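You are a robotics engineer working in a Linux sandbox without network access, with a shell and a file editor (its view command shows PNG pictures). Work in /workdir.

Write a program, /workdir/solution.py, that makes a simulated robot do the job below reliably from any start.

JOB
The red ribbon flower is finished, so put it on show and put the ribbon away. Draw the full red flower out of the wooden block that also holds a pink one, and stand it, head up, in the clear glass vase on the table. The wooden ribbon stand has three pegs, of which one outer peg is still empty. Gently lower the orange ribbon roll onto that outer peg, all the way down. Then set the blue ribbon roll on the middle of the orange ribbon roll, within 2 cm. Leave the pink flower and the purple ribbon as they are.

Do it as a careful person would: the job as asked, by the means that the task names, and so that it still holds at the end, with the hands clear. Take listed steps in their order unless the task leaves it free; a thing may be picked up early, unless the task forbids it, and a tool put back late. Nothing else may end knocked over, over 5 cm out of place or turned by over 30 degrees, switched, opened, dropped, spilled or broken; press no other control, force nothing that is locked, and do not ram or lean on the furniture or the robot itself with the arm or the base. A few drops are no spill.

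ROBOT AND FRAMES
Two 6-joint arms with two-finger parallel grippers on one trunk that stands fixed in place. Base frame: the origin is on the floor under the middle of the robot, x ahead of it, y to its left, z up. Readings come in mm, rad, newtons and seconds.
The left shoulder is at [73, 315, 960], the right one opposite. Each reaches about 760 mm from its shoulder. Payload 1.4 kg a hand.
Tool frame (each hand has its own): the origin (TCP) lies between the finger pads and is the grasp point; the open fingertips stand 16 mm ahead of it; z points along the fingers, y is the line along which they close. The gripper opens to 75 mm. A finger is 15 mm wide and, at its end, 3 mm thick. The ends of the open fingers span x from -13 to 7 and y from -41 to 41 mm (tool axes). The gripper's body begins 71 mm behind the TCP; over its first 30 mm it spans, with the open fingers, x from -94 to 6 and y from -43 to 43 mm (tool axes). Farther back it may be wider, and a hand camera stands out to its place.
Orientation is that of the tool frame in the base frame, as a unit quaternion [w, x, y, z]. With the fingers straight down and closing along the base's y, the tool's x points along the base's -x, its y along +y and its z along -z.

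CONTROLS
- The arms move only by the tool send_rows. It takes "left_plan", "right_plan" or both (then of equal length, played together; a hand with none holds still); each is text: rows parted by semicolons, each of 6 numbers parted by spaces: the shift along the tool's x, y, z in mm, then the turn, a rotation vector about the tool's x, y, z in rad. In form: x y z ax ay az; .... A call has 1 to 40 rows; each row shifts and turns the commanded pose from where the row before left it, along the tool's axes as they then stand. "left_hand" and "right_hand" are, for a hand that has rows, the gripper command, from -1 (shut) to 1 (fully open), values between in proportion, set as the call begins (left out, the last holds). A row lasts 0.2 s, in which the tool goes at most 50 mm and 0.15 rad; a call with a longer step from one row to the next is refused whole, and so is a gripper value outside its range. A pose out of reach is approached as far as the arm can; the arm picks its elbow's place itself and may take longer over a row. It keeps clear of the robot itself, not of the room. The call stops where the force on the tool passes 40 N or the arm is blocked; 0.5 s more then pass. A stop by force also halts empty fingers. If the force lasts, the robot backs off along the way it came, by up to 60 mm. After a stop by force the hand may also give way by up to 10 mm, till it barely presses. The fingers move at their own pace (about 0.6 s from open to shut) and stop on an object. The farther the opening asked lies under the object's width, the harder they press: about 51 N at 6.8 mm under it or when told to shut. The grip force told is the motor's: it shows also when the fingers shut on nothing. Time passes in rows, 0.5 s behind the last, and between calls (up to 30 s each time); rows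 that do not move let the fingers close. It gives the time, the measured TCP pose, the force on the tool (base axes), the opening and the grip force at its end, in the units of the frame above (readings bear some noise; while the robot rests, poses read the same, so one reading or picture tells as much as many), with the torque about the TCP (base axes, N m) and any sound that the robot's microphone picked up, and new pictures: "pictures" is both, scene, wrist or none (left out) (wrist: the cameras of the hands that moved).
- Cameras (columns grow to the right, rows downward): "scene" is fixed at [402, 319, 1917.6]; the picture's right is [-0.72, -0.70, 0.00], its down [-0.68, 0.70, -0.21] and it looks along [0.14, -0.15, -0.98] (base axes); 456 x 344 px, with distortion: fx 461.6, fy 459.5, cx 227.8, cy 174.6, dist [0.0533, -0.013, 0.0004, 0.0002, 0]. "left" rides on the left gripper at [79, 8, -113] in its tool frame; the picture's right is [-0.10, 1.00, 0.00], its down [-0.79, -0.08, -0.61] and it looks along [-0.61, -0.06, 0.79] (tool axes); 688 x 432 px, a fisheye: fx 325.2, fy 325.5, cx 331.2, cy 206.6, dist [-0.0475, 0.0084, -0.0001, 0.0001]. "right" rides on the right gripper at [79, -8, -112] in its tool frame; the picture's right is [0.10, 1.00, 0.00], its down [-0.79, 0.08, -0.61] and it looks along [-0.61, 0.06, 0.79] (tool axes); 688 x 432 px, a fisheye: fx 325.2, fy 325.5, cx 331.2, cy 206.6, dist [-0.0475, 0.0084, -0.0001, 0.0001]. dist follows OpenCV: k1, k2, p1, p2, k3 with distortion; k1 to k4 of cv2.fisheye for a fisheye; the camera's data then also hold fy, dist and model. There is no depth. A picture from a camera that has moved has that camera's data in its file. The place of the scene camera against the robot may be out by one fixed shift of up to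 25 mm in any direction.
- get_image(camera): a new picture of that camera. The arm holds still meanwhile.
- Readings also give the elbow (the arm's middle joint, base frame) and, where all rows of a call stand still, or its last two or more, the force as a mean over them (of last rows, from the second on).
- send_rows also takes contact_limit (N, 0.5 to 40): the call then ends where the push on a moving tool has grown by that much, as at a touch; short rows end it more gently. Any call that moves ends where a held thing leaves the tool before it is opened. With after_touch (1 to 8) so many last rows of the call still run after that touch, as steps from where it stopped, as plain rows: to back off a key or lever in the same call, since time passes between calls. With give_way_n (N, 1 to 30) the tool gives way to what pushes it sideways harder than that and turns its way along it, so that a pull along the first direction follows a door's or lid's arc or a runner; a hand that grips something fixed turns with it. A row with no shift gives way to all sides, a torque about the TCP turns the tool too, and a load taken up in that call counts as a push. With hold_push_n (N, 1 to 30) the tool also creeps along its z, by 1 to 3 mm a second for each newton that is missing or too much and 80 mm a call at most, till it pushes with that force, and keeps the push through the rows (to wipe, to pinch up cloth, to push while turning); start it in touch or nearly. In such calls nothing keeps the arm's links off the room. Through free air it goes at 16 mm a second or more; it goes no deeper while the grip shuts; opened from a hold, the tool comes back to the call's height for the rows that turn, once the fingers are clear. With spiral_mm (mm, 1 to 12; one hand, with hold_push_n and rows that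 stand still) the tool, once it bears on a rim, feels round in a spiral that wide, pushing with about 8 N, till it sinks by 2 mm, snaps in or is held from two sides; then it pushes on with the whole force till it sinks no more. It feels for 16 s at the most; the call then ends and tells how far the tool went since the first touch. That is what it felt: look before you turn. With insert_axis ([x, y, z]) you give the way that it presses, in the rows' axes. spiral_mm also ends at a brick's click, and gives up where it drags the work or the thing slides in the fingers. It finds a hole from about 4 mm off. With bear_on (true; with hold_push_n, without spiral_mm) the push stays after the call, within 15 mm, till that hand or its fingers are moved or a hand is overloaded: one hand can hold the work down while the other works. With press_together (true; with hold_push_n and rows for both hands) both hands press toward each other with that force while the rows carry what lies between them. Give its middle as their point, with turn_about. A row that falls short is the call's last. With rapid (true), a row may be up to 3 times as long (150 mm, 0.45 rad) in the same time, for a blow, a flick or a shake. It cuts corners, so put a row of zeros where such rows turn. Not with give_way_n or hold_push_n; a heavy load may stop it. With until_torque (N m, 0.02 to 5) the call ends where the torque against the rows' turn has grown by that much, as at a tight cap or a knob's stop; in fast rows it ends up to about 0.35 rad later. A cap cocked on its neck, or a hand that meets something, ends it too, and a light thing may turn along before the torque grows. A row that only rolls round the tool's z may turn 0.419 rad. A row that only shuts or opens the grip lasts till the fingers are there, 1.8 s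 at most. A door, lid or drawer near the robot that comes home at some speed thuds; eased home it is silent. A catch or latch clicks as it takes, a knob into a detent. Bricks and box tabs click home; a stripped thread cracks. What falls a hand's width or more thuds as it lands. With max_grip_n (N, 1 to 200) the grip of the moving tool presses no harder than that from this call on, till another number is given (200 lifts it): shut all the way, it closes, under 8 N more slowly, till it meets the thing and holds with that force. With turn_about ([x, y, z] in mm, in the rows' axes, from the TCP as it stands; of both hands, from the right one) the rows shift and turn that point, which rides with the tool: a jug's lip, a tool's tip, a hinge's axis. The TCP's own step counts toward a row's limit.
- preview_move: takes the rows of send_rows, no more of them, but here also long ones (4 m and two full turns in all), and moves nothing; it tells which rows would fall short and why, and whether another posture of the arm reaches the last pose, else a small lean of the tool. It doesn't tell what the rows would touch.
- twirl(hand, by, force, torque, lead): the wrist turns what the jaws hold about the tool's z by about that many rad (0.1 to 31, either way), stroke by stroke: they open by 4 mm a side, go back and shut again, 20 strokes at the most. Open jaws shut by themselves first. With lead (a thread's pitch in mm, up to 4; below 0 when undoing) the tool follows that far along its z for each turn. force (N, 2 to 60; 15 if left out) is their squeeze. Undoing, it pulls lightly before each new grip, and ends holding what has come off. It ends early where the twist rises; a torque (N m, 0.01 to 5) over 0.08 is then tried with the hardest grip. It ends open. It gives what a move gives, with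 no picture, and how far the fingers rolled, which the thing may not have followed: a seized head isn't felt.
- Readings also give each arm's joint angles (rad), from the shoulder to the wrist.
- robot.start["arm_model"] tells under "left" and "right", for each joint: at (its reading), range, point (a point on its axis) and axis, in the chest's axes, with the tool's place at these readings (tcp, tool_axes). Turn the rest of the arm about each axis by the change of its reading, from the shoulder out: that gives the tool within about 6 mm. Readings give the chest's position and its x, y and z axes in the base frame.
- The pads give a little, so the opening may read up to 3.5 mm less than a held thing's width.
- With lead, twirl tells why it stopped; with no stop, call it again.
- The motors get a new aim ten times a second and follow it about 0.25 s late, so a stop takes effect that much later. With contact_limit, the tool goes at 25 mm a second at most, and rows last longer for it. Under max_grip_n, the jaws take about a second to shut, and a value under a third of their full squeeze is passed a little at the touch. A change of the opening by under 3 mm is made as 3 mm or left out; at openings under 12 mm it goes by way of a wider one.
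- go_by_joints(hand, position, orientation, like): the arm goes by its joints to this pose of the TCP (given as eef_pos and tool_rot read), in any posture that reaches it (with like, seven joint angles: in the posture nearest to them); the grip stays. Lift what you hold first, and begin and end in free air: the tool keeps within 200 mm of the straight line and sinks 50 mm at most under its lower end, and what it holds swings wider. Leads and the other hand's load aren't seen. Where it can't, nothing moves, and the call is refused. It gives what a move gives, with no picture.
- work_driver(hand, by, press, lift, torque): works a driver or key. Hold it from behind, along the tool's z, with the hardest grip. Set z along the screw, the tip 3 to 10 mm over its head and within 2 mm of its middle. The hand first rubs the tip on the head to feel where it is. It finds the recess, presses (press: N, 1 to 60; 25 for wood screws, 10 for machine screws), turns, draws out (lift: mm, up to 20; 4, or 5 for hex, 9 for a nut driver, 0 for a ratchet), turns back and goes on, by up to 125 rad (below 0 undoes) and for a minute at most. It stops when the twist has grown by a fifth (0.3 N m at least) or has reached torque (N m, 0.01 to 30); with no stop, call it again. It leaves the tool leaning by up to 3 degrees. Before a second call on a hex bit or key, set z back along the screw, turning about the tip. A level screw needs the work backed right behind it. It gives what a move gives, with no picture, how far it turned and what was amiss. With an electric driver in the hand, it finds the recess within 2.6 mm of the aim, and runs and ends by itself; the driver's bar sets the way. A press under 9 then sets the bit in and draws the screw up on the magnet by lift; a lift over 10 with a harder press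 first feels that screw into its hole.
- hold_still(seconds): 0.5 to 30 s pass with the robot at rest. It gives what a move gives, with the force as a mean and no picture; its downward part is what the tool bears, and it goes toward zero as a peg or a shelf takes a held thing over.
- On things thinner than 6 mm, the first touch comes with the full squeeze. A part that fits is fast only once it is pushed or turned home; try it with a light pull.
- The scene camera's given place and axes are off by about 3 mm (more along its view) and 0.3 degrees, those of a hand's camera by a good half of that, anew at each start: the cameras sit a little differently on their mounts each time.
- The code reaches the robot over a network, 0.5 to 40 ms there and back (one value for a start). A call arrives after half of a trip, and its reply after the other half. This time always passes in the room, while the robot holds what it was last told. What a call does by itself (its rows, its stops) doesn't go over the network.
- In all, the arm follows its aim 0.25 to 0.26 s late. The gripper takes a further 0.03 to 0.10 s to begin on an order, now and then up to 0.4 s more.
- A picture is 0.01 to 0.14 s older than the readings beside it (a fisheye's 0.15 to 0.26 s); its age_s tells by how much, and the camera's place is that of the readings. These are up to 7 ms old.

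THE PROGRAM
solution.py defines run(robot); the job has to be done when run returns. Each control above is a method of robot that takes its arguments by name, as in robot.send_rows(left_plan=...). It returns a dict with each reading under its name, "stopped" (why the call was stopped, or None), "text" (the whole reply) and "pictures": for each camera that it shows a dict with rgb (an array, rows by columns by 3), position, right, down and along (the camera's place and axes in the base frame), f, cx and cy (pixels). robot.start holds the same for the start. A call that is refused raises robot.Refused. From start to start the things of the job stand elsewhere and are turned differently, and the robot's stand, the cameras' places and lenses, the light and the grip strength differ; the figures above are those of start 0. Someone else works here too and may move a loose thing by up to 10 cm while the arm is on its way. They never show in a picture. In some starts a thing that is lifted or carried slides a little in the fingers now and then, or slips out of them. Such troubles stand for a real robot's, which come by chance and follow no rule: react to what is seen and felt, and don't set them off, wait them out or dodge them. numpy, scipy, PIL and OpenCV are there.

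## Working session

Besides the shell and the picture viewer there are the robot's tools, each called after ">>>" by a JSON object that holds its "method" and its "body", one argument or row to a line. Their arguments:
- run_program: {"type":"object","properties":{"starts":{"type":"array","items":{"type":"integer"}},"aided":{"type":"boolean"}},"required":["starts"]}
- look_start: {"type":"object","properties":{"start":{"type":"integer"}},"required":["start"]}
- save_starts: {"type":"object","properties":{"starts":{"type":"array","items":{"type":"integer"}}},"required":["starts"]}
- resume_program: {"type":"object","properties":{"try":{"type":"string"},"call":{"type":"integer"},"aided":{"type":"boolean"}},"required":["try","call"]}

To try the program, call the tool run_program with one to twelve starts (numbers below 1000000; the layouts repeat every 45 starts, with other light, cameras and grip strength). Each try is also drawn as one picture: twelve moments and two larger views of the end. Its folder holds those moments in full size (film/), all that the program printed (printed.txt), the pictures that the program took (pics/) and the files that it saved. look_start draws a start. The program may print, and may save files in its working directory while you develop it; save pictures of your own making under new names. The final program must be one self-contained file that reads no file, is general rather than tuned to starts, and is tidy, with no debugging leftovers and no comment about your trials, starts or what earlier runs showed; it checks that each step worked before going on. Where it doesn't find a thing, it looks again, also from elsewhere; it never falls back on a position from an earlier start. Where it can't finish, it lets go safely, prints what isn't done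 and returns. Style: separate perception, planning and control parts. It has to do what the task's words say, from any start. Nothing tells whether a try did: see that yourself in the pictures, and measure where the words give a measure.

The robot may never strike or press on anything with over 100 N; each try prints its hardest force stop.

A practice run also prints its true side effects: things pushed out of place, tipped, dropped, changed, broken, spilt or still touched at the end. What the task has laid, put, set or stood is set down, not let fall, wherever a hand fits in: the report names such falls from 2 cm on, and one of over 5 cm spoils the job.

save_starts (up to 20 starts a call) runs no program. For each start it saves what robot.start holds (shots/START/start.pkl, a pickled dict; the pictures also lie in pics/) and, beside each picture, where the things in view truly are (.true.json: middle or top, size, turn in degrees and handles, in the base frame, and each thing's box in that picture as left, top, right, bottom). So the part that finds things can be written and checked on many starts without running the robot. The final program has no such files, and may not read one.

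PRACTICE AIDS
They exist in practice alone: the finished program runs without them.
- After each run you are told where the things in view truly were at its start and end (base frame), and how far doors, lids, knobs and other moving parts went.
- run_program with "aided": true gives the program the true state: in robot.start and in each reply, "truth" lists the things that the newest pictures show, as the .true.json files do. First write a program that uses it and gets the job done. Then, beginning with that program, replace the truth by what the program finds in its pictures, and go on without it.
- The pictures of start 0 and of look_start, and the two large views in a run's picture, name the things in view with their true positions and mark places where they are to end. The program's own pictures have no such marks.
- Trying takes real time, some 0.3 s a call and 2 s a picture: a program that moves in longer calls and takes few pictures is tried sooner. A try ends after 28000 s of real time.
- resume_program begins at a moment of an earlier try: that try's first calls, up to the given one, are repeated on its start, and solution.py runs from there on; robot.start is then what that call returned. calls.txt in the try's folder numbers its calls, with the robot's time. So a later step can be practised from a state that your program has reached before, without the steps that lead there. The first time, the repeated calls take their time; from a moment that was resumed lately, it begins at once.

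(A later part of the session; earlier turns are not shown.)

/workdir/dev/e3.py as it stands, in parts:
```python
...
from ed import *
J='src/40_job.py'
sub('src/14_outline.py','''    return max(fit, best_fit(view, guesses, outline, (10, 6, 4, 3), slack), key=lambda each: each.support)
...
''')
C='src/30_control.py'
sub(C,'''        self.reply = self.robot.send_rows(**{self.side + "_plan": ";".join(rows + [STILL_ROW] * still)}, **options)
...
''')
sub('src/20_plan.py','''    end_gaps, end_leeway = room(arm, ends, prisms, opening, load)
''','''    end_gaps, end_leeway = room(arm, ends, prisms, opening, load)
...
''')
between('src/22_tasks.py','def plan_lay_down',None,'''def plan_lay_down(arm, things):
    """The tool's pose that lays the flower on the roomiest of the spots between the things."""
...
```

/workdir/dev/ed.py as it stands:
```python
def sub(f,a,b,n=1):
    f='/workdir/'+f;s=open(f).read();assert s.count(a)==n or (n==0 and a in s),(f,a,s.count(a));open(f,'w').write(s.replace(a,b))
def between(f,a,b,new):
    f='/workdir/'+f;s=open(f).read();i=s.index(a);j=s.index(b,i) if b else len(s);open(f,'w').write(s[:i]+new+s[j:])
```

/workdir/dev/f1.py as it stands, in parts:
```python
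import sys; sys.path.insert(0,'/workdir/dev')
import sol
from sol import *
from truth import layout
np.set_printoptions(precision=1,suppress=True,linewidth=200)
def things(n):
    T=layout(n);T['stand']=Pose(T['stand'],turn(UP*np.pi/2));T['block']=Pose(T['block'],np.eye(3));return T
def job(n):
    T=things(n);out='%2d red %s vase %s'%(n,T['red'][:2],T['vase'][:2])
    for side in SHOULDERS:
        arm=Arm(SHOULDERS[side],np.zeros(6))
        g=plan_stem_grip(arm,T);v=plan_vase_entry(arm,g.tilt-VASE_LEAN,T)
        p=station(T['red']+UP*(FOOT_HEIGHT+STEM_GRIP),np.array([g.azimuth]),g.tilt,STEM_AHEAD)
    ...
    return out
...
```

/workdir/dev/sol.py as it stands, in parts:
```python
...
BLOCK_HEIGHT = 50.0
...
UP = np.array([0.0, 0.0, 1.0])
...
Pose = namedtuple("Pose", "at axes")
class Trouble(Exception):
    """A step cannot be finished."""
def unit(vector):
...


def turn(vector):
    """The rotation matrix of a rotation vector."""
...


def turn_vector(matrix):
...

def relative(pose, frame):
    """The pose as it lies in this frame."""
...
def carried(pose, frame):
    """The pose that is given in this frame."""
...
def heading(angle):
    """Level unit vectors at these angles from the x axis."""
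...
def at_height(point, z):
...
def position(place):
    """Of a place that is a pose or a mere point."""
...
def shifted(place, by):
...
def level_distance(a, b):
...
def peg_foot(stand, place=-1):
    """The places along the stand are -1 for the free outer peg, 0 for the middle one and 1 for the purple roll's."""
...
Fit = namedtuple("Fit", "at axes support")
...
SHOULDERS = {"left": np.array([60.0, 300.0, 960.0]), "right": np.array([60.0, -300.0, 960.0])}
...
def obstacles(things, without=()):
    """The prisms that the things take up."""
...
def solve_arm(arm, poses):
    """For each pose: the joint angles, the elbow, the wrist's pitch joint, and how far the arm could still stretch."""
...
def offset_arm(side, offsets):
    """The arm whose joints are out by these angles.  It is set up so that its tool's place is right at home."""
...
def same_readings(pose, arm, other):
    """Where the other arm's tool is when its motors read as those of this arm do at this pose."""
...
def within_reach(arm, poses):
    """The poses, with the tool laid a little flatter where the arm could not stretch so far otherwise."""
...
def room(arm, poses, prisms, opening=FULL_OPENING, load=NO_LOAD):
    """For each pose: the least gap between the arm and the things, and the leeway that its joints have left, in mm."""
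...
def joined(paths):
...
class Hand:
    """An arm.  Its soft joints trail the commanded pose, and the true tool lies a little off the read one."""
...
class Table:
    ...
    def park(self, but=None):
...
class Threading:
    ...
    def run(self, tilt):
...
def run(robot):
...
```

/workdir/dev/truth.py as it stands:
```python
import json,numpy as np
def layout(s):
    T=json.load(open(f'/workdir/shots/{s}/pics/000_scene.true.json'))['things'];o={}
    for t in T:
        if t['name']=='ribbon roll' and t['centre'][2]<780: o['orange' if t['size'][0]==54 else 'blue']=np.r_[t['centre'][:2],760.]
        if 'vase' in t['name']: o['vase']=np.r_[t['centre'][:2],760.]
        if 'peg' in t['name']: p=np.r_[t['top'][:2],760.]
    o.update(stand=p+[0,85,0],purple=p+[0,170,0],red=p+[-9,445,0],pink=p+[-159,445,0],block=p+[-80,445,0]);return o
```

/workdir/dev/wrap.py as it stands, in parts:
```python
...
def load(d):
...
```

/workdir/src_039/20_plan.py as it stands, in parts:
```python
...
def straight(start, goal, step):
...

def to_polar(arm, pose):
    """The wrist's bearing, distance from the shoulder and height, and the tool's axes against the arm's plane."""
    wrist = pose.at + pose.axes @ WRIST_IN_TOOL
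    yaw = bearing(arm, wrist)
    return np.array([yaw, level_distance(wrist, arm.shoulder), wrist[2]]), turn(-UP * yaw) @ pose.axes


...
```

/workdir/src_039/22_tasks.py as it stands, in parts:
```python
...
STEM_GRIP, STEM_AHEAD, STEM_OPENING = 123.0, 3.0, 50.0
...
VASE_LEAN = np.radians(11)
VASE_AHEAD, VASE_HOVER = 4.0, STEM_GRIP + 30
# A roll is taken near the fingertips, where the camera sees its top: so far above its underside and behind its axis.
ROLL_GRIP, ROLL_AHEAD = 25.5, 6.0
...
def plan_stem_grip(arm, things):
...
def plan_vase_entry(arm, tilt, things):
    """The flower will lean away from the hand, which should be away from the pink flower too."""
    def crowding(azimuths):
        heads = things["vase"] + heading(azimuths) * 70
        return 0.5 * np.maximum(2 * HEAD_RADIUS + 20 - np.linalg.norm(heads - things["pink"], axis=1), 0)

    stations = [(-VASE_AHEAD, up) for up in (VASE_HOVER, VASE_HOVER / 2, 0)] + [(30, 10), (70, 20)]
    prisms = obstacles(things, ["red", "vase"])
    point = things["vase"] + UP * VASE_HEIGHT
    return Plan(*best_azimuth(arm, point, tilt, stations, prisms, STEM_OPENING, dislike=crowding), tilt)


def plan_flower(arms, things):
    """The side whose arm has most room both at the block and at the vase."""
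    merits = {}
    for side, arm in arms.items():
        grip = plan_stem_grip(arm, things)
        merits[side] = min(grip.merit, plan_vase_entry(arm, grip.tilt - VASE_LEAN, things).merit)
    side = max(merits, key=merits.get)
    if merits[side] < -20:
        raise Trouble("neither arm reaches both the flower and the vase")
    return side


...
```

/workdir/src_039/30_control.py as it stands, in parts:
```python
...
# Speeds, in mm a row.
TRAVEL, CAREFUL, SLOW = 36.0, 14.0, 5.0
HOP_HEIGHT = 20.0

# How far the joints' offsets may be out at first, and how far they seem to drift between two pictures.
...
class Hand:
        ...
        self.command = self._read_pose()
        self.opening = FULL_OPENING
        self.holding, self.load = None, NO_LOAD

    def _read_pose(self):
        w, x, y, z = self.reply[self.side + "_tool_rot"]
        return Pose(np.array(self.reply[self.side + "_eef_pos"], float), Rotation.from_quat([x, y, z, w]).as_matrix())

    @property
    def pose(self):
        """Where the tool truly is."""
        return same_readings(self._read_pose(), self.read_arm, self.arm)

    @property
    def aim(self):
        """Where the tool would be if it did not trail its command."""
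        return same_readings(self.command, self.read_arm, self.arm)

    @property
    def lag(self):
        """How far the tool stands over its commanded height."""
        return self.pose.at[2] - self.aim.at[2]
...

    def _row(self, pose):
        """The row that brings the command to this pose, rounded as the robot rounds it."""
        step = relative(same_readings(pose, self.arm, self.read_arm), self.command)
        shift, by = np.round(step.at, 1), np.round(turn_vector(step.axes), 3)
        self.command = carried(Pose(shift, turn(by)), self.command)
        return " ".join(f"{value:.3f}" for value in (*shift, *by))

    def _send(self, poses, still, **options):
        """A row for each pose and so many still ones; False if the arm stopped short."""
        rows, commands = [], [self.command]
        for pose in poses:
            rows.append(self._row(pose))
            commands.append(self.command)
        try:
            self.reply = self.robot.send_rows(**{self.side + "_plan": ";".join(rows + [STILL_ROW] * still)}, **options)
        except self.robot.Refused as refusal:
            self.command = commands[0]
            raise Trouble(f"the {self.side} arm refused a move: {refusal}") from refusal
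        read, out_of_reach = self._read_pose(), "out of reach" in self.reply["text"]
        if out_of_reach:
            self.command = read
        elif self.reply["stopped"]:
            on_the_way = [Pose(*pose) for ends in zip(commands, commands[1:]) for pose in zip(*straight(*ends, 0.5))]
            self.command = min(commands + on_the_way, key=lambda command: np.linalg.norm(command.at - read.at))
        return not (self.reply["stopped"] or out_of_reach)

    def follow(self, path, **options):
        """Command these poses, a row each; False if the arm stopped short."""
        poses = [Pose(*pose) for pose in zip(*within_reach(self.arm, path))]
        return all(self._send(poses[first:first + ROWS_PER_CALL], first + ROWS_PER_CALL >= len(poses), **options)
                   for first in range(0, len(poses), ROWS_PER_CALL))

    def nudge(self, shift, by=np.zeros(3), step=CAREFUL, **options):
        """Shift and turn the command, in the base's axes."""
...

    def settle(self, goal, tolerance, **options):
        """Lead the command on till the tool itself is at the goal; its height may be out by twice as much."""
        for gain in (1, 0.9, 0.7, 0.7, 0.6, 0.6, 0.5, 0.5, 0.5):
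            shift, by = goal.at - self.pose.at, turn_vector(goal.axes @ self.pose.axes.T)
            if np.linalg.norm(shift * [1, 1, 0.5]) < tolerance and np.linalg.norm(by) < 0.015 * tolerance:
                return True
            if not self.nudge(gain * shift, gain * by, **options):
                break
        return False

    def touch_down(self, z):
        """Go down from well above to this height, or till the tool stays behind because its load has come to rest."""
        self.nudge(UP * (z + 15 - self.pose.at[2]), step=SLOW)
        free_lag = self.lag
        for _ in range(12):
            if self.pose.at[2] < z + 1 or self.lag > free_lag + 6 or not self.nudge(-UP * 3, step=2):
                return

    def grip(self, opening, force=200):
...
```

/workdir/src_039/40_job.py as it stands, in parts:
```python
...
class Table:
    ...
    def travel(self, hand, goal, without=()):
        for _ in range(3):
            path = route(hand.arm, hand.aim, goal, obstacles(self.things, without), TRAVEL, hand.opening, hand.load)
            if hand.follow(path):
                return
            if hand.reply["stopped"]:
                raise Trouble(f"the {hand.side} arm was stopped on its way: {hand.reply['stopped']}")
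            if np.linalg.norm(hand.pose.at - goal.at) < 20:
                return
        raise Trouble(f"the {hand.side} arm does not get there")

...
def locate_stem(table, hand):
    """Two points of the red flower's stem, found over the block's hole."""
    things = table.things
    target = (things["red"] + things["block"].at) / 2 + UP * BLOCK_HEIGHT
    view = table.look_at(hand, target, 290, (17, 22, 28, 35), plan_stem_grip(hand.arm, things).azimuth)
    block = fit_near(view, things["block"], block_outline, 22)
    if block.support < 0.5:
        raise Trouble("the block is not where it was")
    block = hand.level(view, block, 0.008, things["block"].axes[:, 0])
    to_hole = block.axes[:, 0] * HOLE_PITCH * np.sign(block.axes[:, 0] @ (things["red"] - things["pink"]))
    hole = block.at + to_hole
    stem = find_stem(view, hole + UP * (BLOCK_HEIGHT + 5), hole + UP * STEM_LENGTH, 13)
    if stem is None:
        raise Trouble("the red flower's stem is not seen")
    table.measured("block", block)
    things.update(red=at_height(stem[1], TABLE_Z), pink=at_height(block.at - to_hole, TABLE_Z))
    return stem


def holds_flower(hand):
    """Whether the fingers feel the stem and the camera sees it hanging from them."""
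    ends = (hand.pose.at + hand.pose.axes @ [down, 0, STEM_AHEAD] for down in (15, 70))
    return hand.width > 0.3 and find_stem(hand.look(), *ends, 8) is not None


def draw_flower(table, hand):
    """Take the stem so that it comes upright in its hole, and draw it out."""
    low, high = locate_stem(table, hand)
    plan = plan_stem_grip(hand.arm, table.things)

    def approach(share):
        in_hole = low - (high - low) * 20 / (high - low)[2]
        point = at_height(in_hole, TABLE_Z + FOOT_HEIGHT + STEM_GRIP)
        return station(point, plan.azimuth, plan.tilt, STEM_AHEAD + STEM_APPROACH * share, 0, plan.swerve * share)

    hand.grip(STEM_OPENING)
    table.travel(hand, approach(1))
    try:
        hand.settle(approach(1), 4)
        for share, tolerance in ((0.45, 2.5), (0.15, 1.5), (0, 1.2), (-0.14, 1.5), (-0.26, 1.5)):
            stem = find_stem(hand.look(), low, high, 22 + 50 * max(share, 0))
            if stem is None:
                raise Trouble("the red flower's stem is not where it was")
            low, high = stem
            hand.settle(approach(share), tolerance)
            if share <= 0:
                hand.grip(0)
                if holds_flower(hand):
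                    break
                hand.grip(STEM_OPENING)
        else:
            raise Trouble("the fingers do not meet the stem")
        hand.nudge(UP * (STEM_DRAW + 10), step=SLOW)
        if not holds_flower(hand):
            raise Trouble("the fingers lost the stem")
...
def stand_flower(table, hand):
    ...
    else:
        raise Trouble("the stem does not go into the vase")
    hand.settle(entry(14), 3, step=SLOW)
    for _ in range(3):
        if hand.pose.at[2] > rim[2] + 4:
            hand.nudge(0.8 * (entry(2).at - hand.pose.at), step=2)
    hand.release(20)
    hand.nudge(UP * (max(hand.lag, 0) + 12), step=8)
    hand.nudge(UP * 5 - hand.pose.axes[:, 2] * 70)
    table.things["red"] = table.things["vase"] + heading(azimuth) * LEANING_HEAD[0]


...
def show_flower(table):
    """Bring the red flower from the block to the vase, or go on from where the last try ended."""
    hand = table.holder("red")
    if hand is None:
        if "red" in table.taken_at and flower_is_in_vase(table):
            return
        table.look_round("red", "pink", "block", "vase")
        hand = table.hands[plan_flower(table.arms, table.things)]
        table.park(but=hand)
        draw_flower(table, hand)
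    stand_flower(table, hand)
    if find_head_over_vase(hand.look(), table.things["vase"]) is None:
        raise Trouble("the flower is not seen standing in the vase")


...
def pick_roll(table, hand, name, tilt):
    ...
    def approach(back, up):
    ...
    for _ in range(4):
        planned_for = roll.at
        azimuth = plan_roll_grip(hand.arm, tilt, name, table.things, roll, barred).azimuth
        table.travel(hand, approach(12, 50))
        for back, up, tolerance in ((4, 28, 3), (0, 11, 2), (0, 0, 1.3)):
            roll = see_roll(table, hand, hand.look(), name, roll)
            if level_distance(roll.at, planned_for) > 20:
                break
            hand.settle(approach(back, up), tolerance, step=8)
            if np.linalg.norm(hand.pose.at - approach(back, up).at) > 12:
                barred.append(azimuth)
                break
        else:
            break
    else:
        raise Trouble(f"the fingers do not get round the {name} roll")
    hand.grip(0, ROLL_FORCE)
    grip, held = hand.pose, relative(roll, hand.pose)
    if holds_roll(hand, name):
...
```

```bash
cd /workdir && cat > dev/fake2.py <<'E'
"""kinematic stand-in with scene shift and joint offsets"""
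import sys,time; sys.path.insert(0,'/workdir/dev')
import sol
from sol import *
from truth import layout
import pickle
np.set_printoptions(precision=1,suppress=True,linewidth=200)
START=pickle.load(open('/workdir/shots/0/start.pkl','rb'))
class V:
    def __init__(s,cam): s.cam=cam;s.origin=np.zeros(3);s.axes=np.eye(3)
class Fake:
    Refused=ValueError
    def __init__(s,seed,jiggle=False):
        T=layout(seed%45);T['stand']=Pose(T['stand'],turn(UP*np.pi/2));T['block']=Pose(T['block'],np.eye(3));s.T=T
        rng=s.rng=np.random.default_rng(seed)
        s.shift=unit(rng.normal(size=3))*rng.uniform(10,25)
        s.lean=np.r_[rng.normal(size=2)*4,0]
        s.read={h:offset_arm(h,np.zeros(6)) for h in SHOULDERS}
        s.true={h:offset_arm(h,np.radians([.5,.6,.5,2.2,2,2.2])*np.clip(rng.normal(size=6),-2.2,2.2)) for h in SHOULDERS}
        if jiggle:
            for _ in range(50):
                n=rng.choice(['vase','orange','blue']);p=T[n]+heading(rng.uniform(0,6.28))*rng.uniform(40,100)
                ok=p[0]>T['stand'].at[0]-195+45
                for pr in obstacles(T,[n]):
                    if np.linalg.norm(np.maximum(np.abs((p-pr.pose.at)@pr.pose.axes[:,:2])-pr.half,0))-pr.radius<38+20 and pr.low==0: ok=False
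                if ok: T[n]=p;s.moved=n;break
        s.start=dict(START);s.r=dict(START);s.r['stopped']=None;s.rows=0;s.worst=[];s.held={};s.open={'left':75,'right':75};s.label='';s.sides=''
    def pose(s,h):
        w,x,y,z=s.r[h+'_tool_rot'];return Pose(np.array(s.r[h+'_eef_pos'],float),Rotation.from_quat([x,y,z,w]).as_matrix())
    def truly(s,h,p): return same_readings(p,s.read[h],s.true[h])
    def believed(s,v,p):
        r=s.pose(v.cam);return carried(carried(relative(p,s.truly(v.cam,r)),r),Pose(v.origin,v.axes))
    def point(s,v,p): return s.believed(v,Pose(p,np.eye(3))).at
    def survey(s,v):
        if v.cam!='scene': return dict(s.T)
        def see(p):
            eye=np.array([402,319,1917.]);ray=position(p)+UP*60-eye;e=eye+s.shift+v.origin
            return shifted(p,at_height(e+ray*(820-e[2])/ray[2]-position(p),0)+np.r_[s.rng.normal(size=2)*1.5,0])
        return {n:see(p+s.lean if n=='red' else p) for n,p in s.T.items()}
    def send_rows(s,**k):
        h='left' if 'left_plan' in k else 'right';p=s.pose(h);s.r=dict(s.r,text='')
        if h+'_hand' in k:
            o=(k[h+'_hand']+1)/2*75;s.open[h]=o;t=s.truly(h,p)
            if h in s.held and o>5:
                n,rel=s.held.pop(h)
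                if n=='red': s.T[n]=s.T['vase']+unit(at_height(t.axes[:,2],0))*60;s.lean*=0
                else: s.T.pop(n,None)
            elif o==0:
                n=min(('red','orange','blue'),key=lambda n:level_distance(s.T[n],t.at) if n in s.T else 1e9);s.sides+=h[0]
                s.held[h]=n,relative(Pose(s.T.pop(n),np.eye(3)),t);s.open[h]={'red':1,'orange':54,'blue':55}[n]
            s.r[h+'_gripper_width']=s.open[h]
        for row in k[h+'_plan'].split(';'):
            v=np.array(row.split(),float);s.rows+=1
            assert np.linalg.norm(v[:3])<=50 and np.linalg.norm(v[3:])<=0.15,v
            q=Pose(p.at+p.axes@v[:3],p.axes@turn(v[3:]));t=s.truly(h,q);one=Pose(t.at[None],t.axes[None])
            T={n:x for n,x in s.T.items() if not(n in('red','orange','blue') and level_distance(x,t.at)<60) and not (n=='vase' and level_distance(x,t.at)<80 and 'red' not in s.T or n=='vase' and level_distance(x,t.at)<80 and level_distance(x,s.T['red'])<70)}
            g,l=room(s.true[h],one,obstacles(T,['peg'] if level_distance(peg_foot(s.T['stand']),t.at)<50 else []),s.open[h])
            s.worst.append((g[0],l[0],s.label))
            if l[0]<-9 and s.rows>1: s.r['text']='out of reach';s.oor=s.label;break
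            p=q
        x,y,z,w=Rotation.from_matrix(p.axes).as_quat();s.r[h+'_eef_pos']=p.at;s.r[h+'_tool_rot']=[w,x,y,z];return s.r
    def get_image(s,camera): return {'pictures':{camera:camera}}
def go(seed,jiggle,only_flower=False):
    f=Fake(seed,jiggle);msgs=[]
    sol.View=V;sol.survey=f.survey
    def fn(v,g,o,sp):
        if o is sol.rim_outline: return Fit(*f.believed(v,Pose(f.T['vase'],np.eye(3))),1)
        return Fit(*f.believed(v,f.T['block' if o is sol.block_outline else 'stand']),1)
    def stem(v,a,b,sp):
        if v.cam in f.held: return a,b
        out=[]
        for p in(a,b):
            t=f.point(v,f.T['red']+f.lean*(p[2]-790)/140+UP*(p[2]-760));aside=f.believed(v,f.truly(v.cam,f.pose(v.cam))).axes[:,1]
            out.append(p+aside*((t-p)@aside))
        return tuple(out)
    def roll(v,n,g,*a):
        if v.cam in f.held: return Fit(*f.believed(v,carried(f.held[v.cam][1],f.truly(v.cam,f.pose(v.cam)))),1)
        return Fit(*f.believed(v,Pose(f.T[n],np.eye(3))),1)
    sol.fit_near=fn;sol.find_glass=lambda v,r:f.point(v,f.T['vase']+UP*130);sol.find_stem=stem;sol.find_vase=lambda *a:f.T['vase'];sol.find_head=lambda v,n,*a:f.T.get(n)
    sol.find_roll=lambda v,n,*a,**k:f.T.get(n);sol.fit_held_roll=sol.fit_roll=roll
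    sol.find_head_over_vase=lambda v,p:f.T.get('red');sol.rests_on_peg=sol.purple_is_in_place=lambda *a:True
    sol.print=lambda *a:None
    if only_flower: sol.put_roll_away=lambda t,name:t.park()
    def ti(s,*a): msgs.append('T:'+f.label+':'+a[0]);Exception.__init__(s,*a)
    sol.Trouble.__init__=ti
    go.f=f;t=time.time();sol.run(f)
    g=min(f.worst);l=min(f.worst[30:] or f.worst,key=lambda w:w[1])
    return '%4d L%2d %s %-6s gap %.0f %s leeway %.0f %s %s'%(seed,seed%45,f.sides,getattr(f,'moved',''),g[0],g[2],l[1],l[2],msgs or ''),g[0]<GAP or l[1]<0 or bool(msgs)
def label(o,n):
    fn=getattr(o,n)
    def g(*a,**k):
        old=go.f.label;go.f.label=old+'/'+n[:9]
        try: return fn(*a,**k)
        finally: go.f.label=old
    setattr(o,n,g)
for n in 'locate_stem draw_flower stand_flower locate_stand pick_roll'.split(): label(sol,n)
for n in 'travel park'.split(): label(sol.Table,n)
label(sol.Threading,'run')
GAP=3
def job(a): return go(*a)
if __name__=='__main__':
    from multiprocessing import Pool
    seeds=eval(sys.argv[1]);o=''.join(sys.argv[2:])
    for txt,bad in Pool(2).imap(job,[(s,'j' in o,'f' in o) for s in seeds]):
        if bad or 'v' in o: print(txt[:330],flush=True)
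E
time OMP_NUM_THREADS=1 python dev/fake2.py '[44+45*k for k in range(16)]' f v; nproc
```

```text
  44 L44 l        gap 9 /stand_flo leeway 5 /park/travel 
  89 L44 l        gap 10 /stand_flo leeway 5 /park/travel 
 134 L44 l        gap 5 /stand_flo leeway 10  
 179 L44 l        gap -1 /stand_flo leeway 1 /stand_flo 
 224 L44         gap 22 /draw_flow/locate_st/travel leeway 10 /park/travel ['T:/draw_flow/travel:there is no free way for the arm', 'T:/draw_flow/travel:there is no free way for the arm', 'T:/draw_flow/travel:there is no free way for the arm', 'T:/draw_flow/travel:there is no free way for the arm']
 269 L44 l        gap -1 /stand_flo leeway 1 /stand_flo 
 314 L44 r        gap -30 /draw_flow leeway -15 /draw_flow 
 359 L44         gap 28 /draw_flow/locate_st/travel leeway 10 /park/travel ['T:/draw_flow/travel:there is no free way for the arm', 'T:/draw_flow/travel:there is no free way for the arm', 'T:/draw_flow/travel:there is no free way for the arm', 'T:/draw_flow/travel:there is no free way for the arm']
 404 L44 l        gap -1 /stand_flo leeway -2 /stand_flo 
 449 L44 l        gap -3 /stand_flo leeway 2 /stand_flo 
 494 L44 l        gap 8 /stand_flo leeway 6 /park/travel 
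 539 L44 l        gap 1 /stand_flo leeway 6 /stand_flo 
 584 L44 r        gap -28 /draw_flow leeway -15 /draw_flow 
 629 L44 l        gap -2 /stand_flo leeway 3 /stand_flo 
 674 L44 l        gap 2 /stand_flo leeway 10  
 719 L44 l        gap 8 /stand_flo leeway 9 /park/travel 
2
real	0m19.447s
user	0m37.453s
sys	0m0.087s
```

```bash
cd /workdir && time OMP_NUM_THREADS=1 python dev/fake2.py 'range(45*6)' > view/old.txt; sort -k2,3 view/old.txt | cut -c1-210
```

```text
  11 L11 lrr        gap 19 /draw_flow leeway -3 /park/travel multiprocessing.pool.RemoteTraceback: 
"""
Traceback (most recent call last):
  File "/workdir/dev/fake2.py", line 100, in job
    def job(a): return go(*a)
                       ~~^^^^
  File "/workdir/dev/fake2.py", line 86, in go
    go.f=f;t=time.time();sol.run(f)
                         ~~~~~~~^^^
  File "/workdir/dev/sol.py", line 1652, in run
    if succeeds(table, show_flower, keep="red"):
       ~~~~~~~~^^^^^^^^^^^^^^^^^^^^^^^^^^^^^^^^
  File "/workdir/dev/sol.py", line 1639, in succeeds
    step(table)
    ~~~~^^^^^^^
  File "/workdir/dev/sol.py", line 1384, in show_flower
    draw_flower(table, hand)
    ~~~~~~~~~~~^^^^^^^^^^^^^
  File "/workdir/dev/fake2.py", line 93, in g
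    try: return fn(*a,**k)
                ~~^^^^^^^^
  File "/workdir/dev/sol.py", line 1288, in draw_flower
    table.travel(hand, approach(1))
    ~~~~~~~~~~~~^^^^^^^^^^^^^^^^^^^
  File "/workdir/dev/fake2.py", line 93, in g
    try: return fn(*a,**k)
                ~~^^^^^^^^
  File "/workdir/dev/sol.py", line 1188, in travel
    if hand.follow(path):
       ~~~~~~~~~~~^^^^^^
  File "/workdir/dev/sol.py", line 1079, in follow
    return all(self._send(poses[first:first + ROWS_PER_CALL], first + ROWS_PER_CALL >= len(poses), **options)
  File "/workdir/dev/sol.py", line 1079, in <genexpr>
    return all(self._send(poses[first:first + ROWS_PER_CALL], first + ROWS_PER_CALL >= len(poses), **options)
               ~~~~~~~~~~^^^^^^^^^^^^^^^^^^^^^^^^^^^^^^^^^^^^^^^^^^^^^^^^^^^^^^^^^^^^^^^^^^^^^^^^^^^^^^^^^^^^
  File "/workdir/dev/sol.py", line 1064, in _send
    self.reply = self.robot.send_rows(**{self.side + "_plan": ";".join(rows + [STILL_ROW] * still)}, **options)
                 ~~~~~~~~~~~~~~~~~~~~^^^^^^^^^^^^^^^^^^^^^^^^^^^^^^^^^^^^^^^^^^^^^^^^^^^^^^^^^^^^^^^^^^^^^^^^^^
  File "/workdir/dev/fake2.py", line 54, in send_rows
    assert np.linalg.norm(v[:3])<=50 and np.linalg.norm(v[3:])<=0.15,v
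           ^^^^^^^^^^^^^^^^^^^^^^^^^^^^^^^^^^^^^^^^^^^^^^^^^^^^^^^^^
AssertionError: [-11.7  10.1  14.5  -0.   -0.1  -0. ]
"""

The above exception was the direct cause of the following exception:

Traceback (most recent call last):
  File "/workdir/dev/fake2.py", line 104, in <module>
    for txt,bad in Pool(2).imap(job,[(s,'j' in o,'f' in o) for s in seeds]):
                   ~~~~~~~~~~~~^^^^^^^^^^^^^^^^^^^^^^^^^^^^^^^^^^^^^^^^^^^^
AssertionError: [-11.7  10.1  14.5  -0.   -0.1  -0. ]

real	0m49.533s
user	1m37.158s
sys	0m0.137s
```

```bash
cd /workdir && python - <<'E'
import sys; sys.path.insert(0,'dev')
from ed import sub
sub('dev/fake2.py',"""        for row in k[h+'_plan'].split(';'):
            v=np.array(row.split(),float);s.rows+=1
            assert np.linalg.norm(v[:3])<=50 and np.linalg.norm(v[3:])<=0.15,v
""","""        for row in k[h+'_plan'].split(';'):
            v=np.array(row.split(),float)
            if np.linalg.norm(v[:3])>50 or np.linalg.norm(v[3:])>0.15: raise ValueError('long')
        for row in k[h+'_plan'].split(';'):
            v=np.array(row.split(),float);s.rows+=1
""")
E
time OMP_NUM_THREADS=1 timeout 560 python dev/fake2.py 'range(45*4)' > view/old.txt; sort -k1.7,1.8n view/old.txt | cut -c1-210
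```

```text
 137 L 2 lrr        gap 22 /draw_flow/locate_st/travel leeway -5 /park/travel 
  49 L 4 lrr        gap 26 /draw_flow leeway -7 /park/travel 
  50 L 5 lrr        gap 32 /draw_flow leeway -5 /park/travel 
 140 L 5 lrr        gap 33 /draw_flow/travel leeway -11 /park/travel 
  97 L 7 lrr        gap 28  leeway -1 /park/travel 
  55 L10 lrl        gap -11 /draw_flow/locate_st/travel leeway -0 /park/travel 
 100 L10 lrr        gap 2 /draw_flow/locate_st/travel leeway 10  
 145 L10 lrr        gap 2 /draw_flow leeway 6 /draw_flow 
  11 L11 lrr        gap 19 /draw_flow leeway -3 /park/travel 
 101 L11 lrr        gap 22 /draw_flow/locate_st/travel leeway -4 /park/travel 
 146 L11 lrr        gap 28 /draw_flow leeway -4 /park/travel 
 147 L12 lrr        gap 25 /draw_flow leeway -9 /park/travel 
 151 L16 lrr        gap 24 /draw_flow leeway -2 /park/travel 
  17 L17 rr        gap 33 /pick_roll leeway 10 /park/travel ['T:/draw_flow/travel:the left arm refused a move: long', 'T:/draw_flow/travel:the left arm refused a move: long', 'T:/draw_flow/travel:the left arm r
  20 L20 lrr        gap 31 /draw_flow/travel leeway -1 /park/travel 
  67 L22 lrr        gap 26 /draw_flow leeway -3 /park/travel 
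 158 L23 lrr        gap 28 /draw_flow leeway -2 /park/travel 
 114 L24 lrr        gap 27 /draw_flow leeway -4 /park/travel 
  27 L27 lrr        gap 26  leeway -6 /park/travel 
  72 L27 lrr        gap 25 /draw_flow leeway -2 /park/travel 
 163 L28 lrr        gap 31  leeway -1 /park/travel 
  29 L29 lrr        gap 26 /draw_flow leeway -2 /park/travel 
  32 L32 lrr        gap 24 /draw_flow leeway -1 /park/travel 
 168 L33 lrr        gap 25 /draw_flow leeway -4 /park/travel 
  34 L34 lrr        gap 24 /draw_flow leeway -0 /park/travel 
 125 L35 lrr        gap 28 /draw_flow/travel leeway -1 /park/travel 
 170 L35 lrr        gap 22 /draw_flow leeway -1 /park/travel 
 126 L36 lrr        gap 26 /pick_roll leeway -4 /park/travel 
 173 L38 lrr        gap 24 /draw_flow leeway -3 /park/travel 
  40 L40 lrr        gap 32 /draw_flow leeway -2 /park/travel 
 130 L40 lrr        gap 31 /draw_flow/travel leeway -1 /park/travel 
  41 L41 lrr        gap 26 /draw_flow leeway -4 /park/travel 
 132 L42 lrr        gap 22 /draw_flow leeway -3 /park/travel 
 178 L43 lrr        gap 27 /draw_flow/travel leeway -8 /park/travel 
 179 L44 lrr        gap -1 /stand_flo leeway 1 /stand_flo 
real	8m11.927s
user	16m10.864s
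sys	0m0.165s
```

```bash
cd /workdir && cat > dev/f5.py <<'E'
from fake2 import *
import fake2
fo=sol.Hand.follow
def follow(s,path,**k):
    try: return fo(s,path,**k)
    except sol.Trouble:
        w=within_reach(s.arm,path);an,_,_,st=solve_arm(s.arm,path)
        P=joined([Pose(s.aim.at[None],s.aim.axes[None]),path])
        t0=np.linalg.norm(turn_vector(P.axes[:-1].transpose(0,2,1)@P.axes[1:]),axis=1)
        P=joined([Pose(s.aim.at[None],s.aim.axes[None]),w])
        t1=np.linalg.norm(turn_vector(P.axes[:-1].transpose(0,2,1)@P.axes[1:]),axis=1)
        for i in range(len(st)): print(path.at[i],'st %.1f'%st[i],np.degrees(an[i]),'%.3f %.3f'%(t0[i],t1[i]))
        raise SystemExit
sol.Hand.follow=follow
print(go(17,False,True))
E
cd dev && OMP_NUM_THREADS=1 python f5.py
```

```text
[445.  447.5 900.1] st 102.2 [ 37.8  35.1  -0.2  63.8 -64.  103. ] 0.093 0.093
[459.2 437.3 897.6] st 106.5 [ 36.8  36.3   1.3  58.2 -69.4  99.2] 0.093 0.093
[472.7 428.  895.8] st 113.2 [ 35.8  37.    3.6  50.  -74.7  93.2] 0.093 0.093
[485.6 419.6 894.8] st 126.8 [ 34.7  36.7   8.2  35.  -79.6  81.7] 0.093 0.093
[497.9 412.2 894.2] st 159.7 [ 33.7  35.4  18.6  -1.1 -83.6  53.7] 0.093 0.093
[509.5 405.9 894. ] st 188.7 [ 32.7  43.8  27.1 -70.9 -84.    0. ] 0.093 0.093
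```

```bash
cd /workdir && python - <<'E'
import sys; sys.path.insert(0,'dev')
from ed import sub,between
f='src/30_control.py'
sub(f,'''TRAVEL, CAREFUL, SLOW = 36.0, 14.0, 5.0
HOP_HEIGHT = 20.0
''','''LONGEST_ROW, TRAVEL, CAREFUL, SLOW = 48.0, 36.0, 14.0, 5.0
HOP_HEIGHT = 20.0
# A tool that stays farther from its command than this is held up by something.
LONGEST_LAG = 25.0
''')
sub(f,'''    def _row(self, pose):
        """The row that brings the command to this pose, rounded as the robot rounds it."""
        step = relative(same_readings(pose, self.arm, self.read_arm), self.command)
''','''    def _row(self, pose):
        """The row that brings the command to this pose, rounded as the robot rounds it."""
        step = relative(pose, self.command)
''')
sub(f,'''        """A row for each pose and so many still ones; False if the arm stopped short."""
''','''        """A row for each pose as the motors read it, and so many still ones; False if the arm is held up."""
''')
sub(f,'''        return not (self.reply["stopped"] or out_of_reach)
''','''        return not (self.touched or out_of_reach)
''')
sub(f,'''        """Command these poses, a row each; False if the arm stopped short."""
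        poses = [Pose(*pose) for pose in zip(*within_reach(self.arm, path))]
''','''        """Command these poses, a row each if that will do; False if the arm is held up."""
        ends = [same_readings(Pose(*pose), self.arm, self.read_arm) for pose in zip(*within_reach(self.arm, path))]
        poses = [pose for pair in zip([self.command] + ends, ends) for pose in split(straight(*pair, LONGEST_ROW))]
''')
sub(f,'''        ends = [same_readings(Pose(*pose), self.arm, self.read_arm) for pose in zip(*within_reach(self.arm, path))]
''','''        ends = [same_readings(pose, self.arm, self.read_arm) for pose in split(within_reach(self.arm, path))]
''')
sub(f,'''            on_the_way = [Pose(*pose) for ends in zip(commands, commands[1:]) for pose in zip(*straight(*ends, 0.5))]
''','''            on_the_way = [pose for pair in zip(commands, commands[1:]) for pose in split(straight(*pair, 0.5))]
''')
sub(f,'''    def _row(self, pose):''','''    @property
    def touched(self):
        """Whether the last move was stopped, or a link of the arm leant on something."""
        return bool(self.reply["stopped"]) or "leant on" in self.reply["text"]

    def _row(self, pose):''')
between(f,'    def settle(','    def touch_down','''    def settle(self, goal, tolerance, **options):
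        """Lead the command on till the tool itself is at the goal; its height may be out by twice as much.

        If something holds the tool up, it stops pressing.  False if the tool stays well away from the goal.
        """
        for gain in (1, 0.9, 0.7, 0.7, 0.6, 0.6, 0.5, 0.5, 0.5):
            shift, by = goal.at - self.pose.at, turn_vector(goal.axes @ self.pose.axes.T)
            if np.linalg.norm(shift * [1, 1, 0.5]) < tolerance and np.linalg.norm(by) < 0.015 * tolerance:
                break
            moved = self.nudge(gain * shift, gain * by, **options)
            if self.touched or np.linalg.norm(self.pose.at - self.aim.at) > LONGEST_LAG:
                self.follow(straight(self.aim, self.pose, CAREFUL))
                return False
            if not moved:
                break
        return np.linalg.norm(goal.at - self.pose.at) < 10

''')
sub('src/20_plan.py','''def to_polar(''','''def split(path):
    return [Pose(*pose) for pose in zip(*path)]


def to_polar(''')

f='src/22_tasks.py'
sub(f,'VASE_AHEAD, VASE_HOVER = 4.0, STEM_GRIP + 30\n','VASE_AHEAD, VASE_HOVER, VASE_RETREAT = 4.0, STEM_GRIP + 30, 45.0\n')
sub(f,' + [(30, 10), (70, 20)]',' + [(VASE_RETREAT, 18)]')

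f='src/40_job.py'
sub(f,'hand.pose.axes[:, 2] * 70)','hand.pose.axes[:, 2] * VASE_RETREAT)')
sub(f,'''            if hand.reply["stopped"]:
                raise Trouble(f"the {hand.side} arm was stopped on its way: {hand.reply['stopped']}")
''','''            if hand.touched:
                raise Trouble(f"the {hand.side} arm met something on its way")
''')
sub(f,'''    things = table.things
    target = (things["red"] + things["block"].at) / 2 + UP * BLOCK_HEIGHT
''','''    things = table.things
    table.park(but=hand)
    target = (things["red"] + things["block"].at) / 2 + UP * BLOCK_HEIGHT
''')
sub(f,'''def draw_flower(table, hand):
    """Take the stem so that it comes upright in its hole, and draw it out."""
    low, high = locate_stem(table, hand)
    plan = plan_stem_grip(hand.arm, table.things)
''','''def draw_flower(table, hand, low, high):
    """Take the stem through these two points so that it comes upright in its hole, and draw it out."""
    plan = plan_stem_grip(hand.arm, table.things)
''')
sub(f,'''            hand.settle(approach(share), tolerance)
            if share <= 0:
''','''            if not hand.settle(approach(share), tolerance):
                raise Trouble("the fingers do not get to the stem")
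            if share <= 0:
''')
sub(f,'''        hand = table.hands[plan_flower(table.arms, table.things)]
        table.park(but=hand)
        draw_flower(table, hand)
''','''        hand, stem = choose_flower_hand(table)
        draw_flower(table, hand, *stem)
''')
sub(f,'''def holds_flower(hand):''','''def choose_flower_hand(table):
    """The hand for the flower and the stem as it sees it.  Its close look may show that the other has more room."""
    first = table.hands[plan_flower(table.arms, table.things)]
    stem = locate_stem(table, first)
    best = table.hands[plan_flower(table.arms, table.things, first.side)]
    return best, stem if best is first else locate_stem(table, best)


def holds_flower(hand):''')
sub(f,'''            hand.settle(approach(back, up), tolerance, step=8)
            if np.linalg.norm(hand.pose.at - approach(back, up).at) > 12:
''','''            if not hand.settle(approach(back, up), tolerance, step=8):
''')
f='src/22_tasks.py'
sub(f,'''def plan_flower(arms, things):
    """The side whose arm has most room both at the block and at the vase."""''','''def plan_flower(arms, things, favourite=None):
    """The side whose arm has most room both at the block and at the vase; the favourite if it is nearly as good."""''')
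sub(f,'''    side = max(merits, key=merits.get)
''','''    side = max(merits, key=lambda side: merits[side] + 5 * (side == favourite))
''')
E
dev/build.sh; cd dev; OMP_NUM_THREADS=1 python f1.py | cut -c1-200 | sed -n '11p;17p;22p;23p;38p;43p;45p'; OMP_NUM_THREADS=1 python fake2.py '[l+45*k for l in (44,21,10) for k in range(16)]+[17]' f v | cut -c1-200
```

```text
10 red [571. 480.] vase [491. 365.] | l grip  -1.3 az  -44 t 93 sw  10 gap   7 lee   24 vase  26.2 az   48 | r grip -265.9 az   57 t 93 sw   0 gap -35 lee -239 vase -117.6 az   57
16 red [521. 330.] vase [424. 230.] | l grip  14.5 az  -53 t 90 sw  10 gap  23 lee   34 vase  20.3 az   46 | r grip -29.5 az   63 t 93 sw   0 gap -16 lee  -15 vase  22.5 az   47
21 red [471. 280.] vase [353. 169.] | l grip  14.7 az  -57 t 87 sw  10 gap  28 lee   37 vase   8.1 az   33 | r grip  22.9 az   91 t 93 sw   0 gap  26 lee   31 vase  20.8 az   40
22 red [471. 280.] vase [390. 182.] | l grip  14.7 az  -57 t 87 sw  10 gap  28 lee   37 vase  20.4 az   40 | r grip   5.0 az   97 t 93 sw   0 gap  10 lee   10 vase  25.0 az   59
37 red [521. 330.] vase [407. 166.] | l grip  14.5 az  -53 t 90 sw  10 gap  23 lee   34 vase  25.5 az   27 | r grip -29.8 az   45 t 93 sw  10 gap   3 lee  -15 vase  27.1 az   53
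42 red [571. 380.] vase [448. 264.] | l grip  12.5 az  -54 t 90 sw  10 gap  22 lee   20 vase  23.7 az   37 | r grip -143.2 az   53 t 93 sw   0 gap  -1 lee -116 vase  24.6 az   37
44 red [521. 330.] vase [374. 117.] | l grip  14.5 az  -53 t 90 sw  10 gap  23 lee   34 vase  20.2 az   30 | r grip -19.2 az   54 t 93 sw   0 gap   0 lee  -11 vase  27.1 az   47
  44 L44 l        gap 20 /draw_flow leeway 5 /park/travel 
  89 L44 l        gap 20 /draw_flow leeway 5 /park/travel 
 134 L44 l        gap 27 /draw_flow leeway 10  
 179 L44 l        gap 26 /draw_flow leeway 10  
 224 L44         gap 22 /locate_st/travel leeway 10 /park/travel ['T:/draw_flow/travel:there is no free way for the arm', 'T:/draw_flow/travel:there is no free way for the arm', 'T:/draw_flow/travel:t
 269 L44 l        gap 25 /draw_flow leeway 10  
 314 L44 l        gap 19 /locate_st/travel leeway 10 /park/travel 
 359 L44         gap 28 /locate_st/travel leeway 10 /park/travel ['T:/draw_flow/travel:there is no free way for the arm', 'T:/draw_flow/travel:there is no free way for the arm', 'T:/draw_flow/travel:t
 404 L44 l        gap 25 /draw_flow leeway 10  
 449 L44 l        gap 26 /draw_flow leeway 10  
 494 L44 l        gap 25 /draw_flow leeway 6 /park/travel 
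 539 L44 l        gap 25 /draw_flow leeway 10  
 584 L44 l        gap 26 /draw_flow leeway 10  
 629 L44 l        gap 25 /draw_flow leeway 10  
 674 L44 l        gap 13 /draw_flow leeway 10  
 719 L44 l        gap 23 /draw_flow leeway 9 /park/travel 
  21 L21 r        gap 17 /locate_st/travel leeway 10  
  66 L21 r        gap 18 /locate_st/travel leeway 9 /stand_flo/travel 
 111 L21 r        gap 22 /draw_flow leeway 10  
 156 L21 r        gap 20 /draw_flow leeway 10 /park/travel 
 201 L21 r        gap 18 /draw_flow leeway 9 /park/travel 
 246 L21 r        gap 22 /draw_flow leeway 9 /park/travel 
 291 L21 r        gap 19 /draw_flow leeway 10 /park/travel 
 336 L21 r        gap 18 /draw_flow leeway 9 /draw_flow/travel 
 381 L21 r        gap 18 /locate_st/travel leeway 10  
 426 L21 r        gap 16 /locate_st/travel leeway -8 /park/travel 
 471 L21 r        gap 19 /draw_flow leeway 4 /park/travel 
 516 L21 r        gap 17 /draw_flow leeway 9 /park/travel 
 561 L21 r        gap 20 /draw_flow leeway 10 /park/travel 
 606 L21 r        gap 11 /locate_st/travel leeway 9 /park/travel 
 651 L21 r        gap 20 /draw_flow leeway 10  
 696 L21 r        gap 19 /locate_st/travel leeway 7 /park/travel 
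  10 L10 l        gap 13 /draw_flow leeway 10 /park/travel 
  55 L10 l        gap -11 /locate_st/travel leeway 9 /stand_flo/travel 
 100 L10 l        gap 2 /locate_st/travel leeway 10  
 145 L10 l        gap 2 /draw_flow leeway 6 /draw_flow 
 190 L10 l        gap 18 /draw_flow leeway 10  
 235 L10 l        gap 4 /draw_flow leeway 10 /locate_st/travel 
 280 L10 l        gap -1 /draw_flow leeway 8 /draw_flow 
 325 L10 l        gap 0 /draw_flow leeway 5 /park/travel 
 370 L10 l        gap -1 /draw_flow leeway 5 /draw_flow 
 415 L10 l        gap 3 /draw_flow leeway 1 /park/travel 
 460 L10 l        gap 4 /draw_flow leeway -0 /park/travel 
 505 L10 l        gap 7 /locate_st/travel leeway 4 /park/travel 
 550 L10 l        gap 17 /locate_st/travel leeway 10  
 595 L10 l        gap 1 /draw_flow leeway 2 /park/travel 
 640 L10 l        gap -5 /locate_st/travel leeway 5 /draw_flow 
 685 L10 l        gap 2 /draw_flow leeway 8 /stand_flo/travel 
  17 L17 l        gap 31 /draw_flow leeway 8 /park/travel 
```

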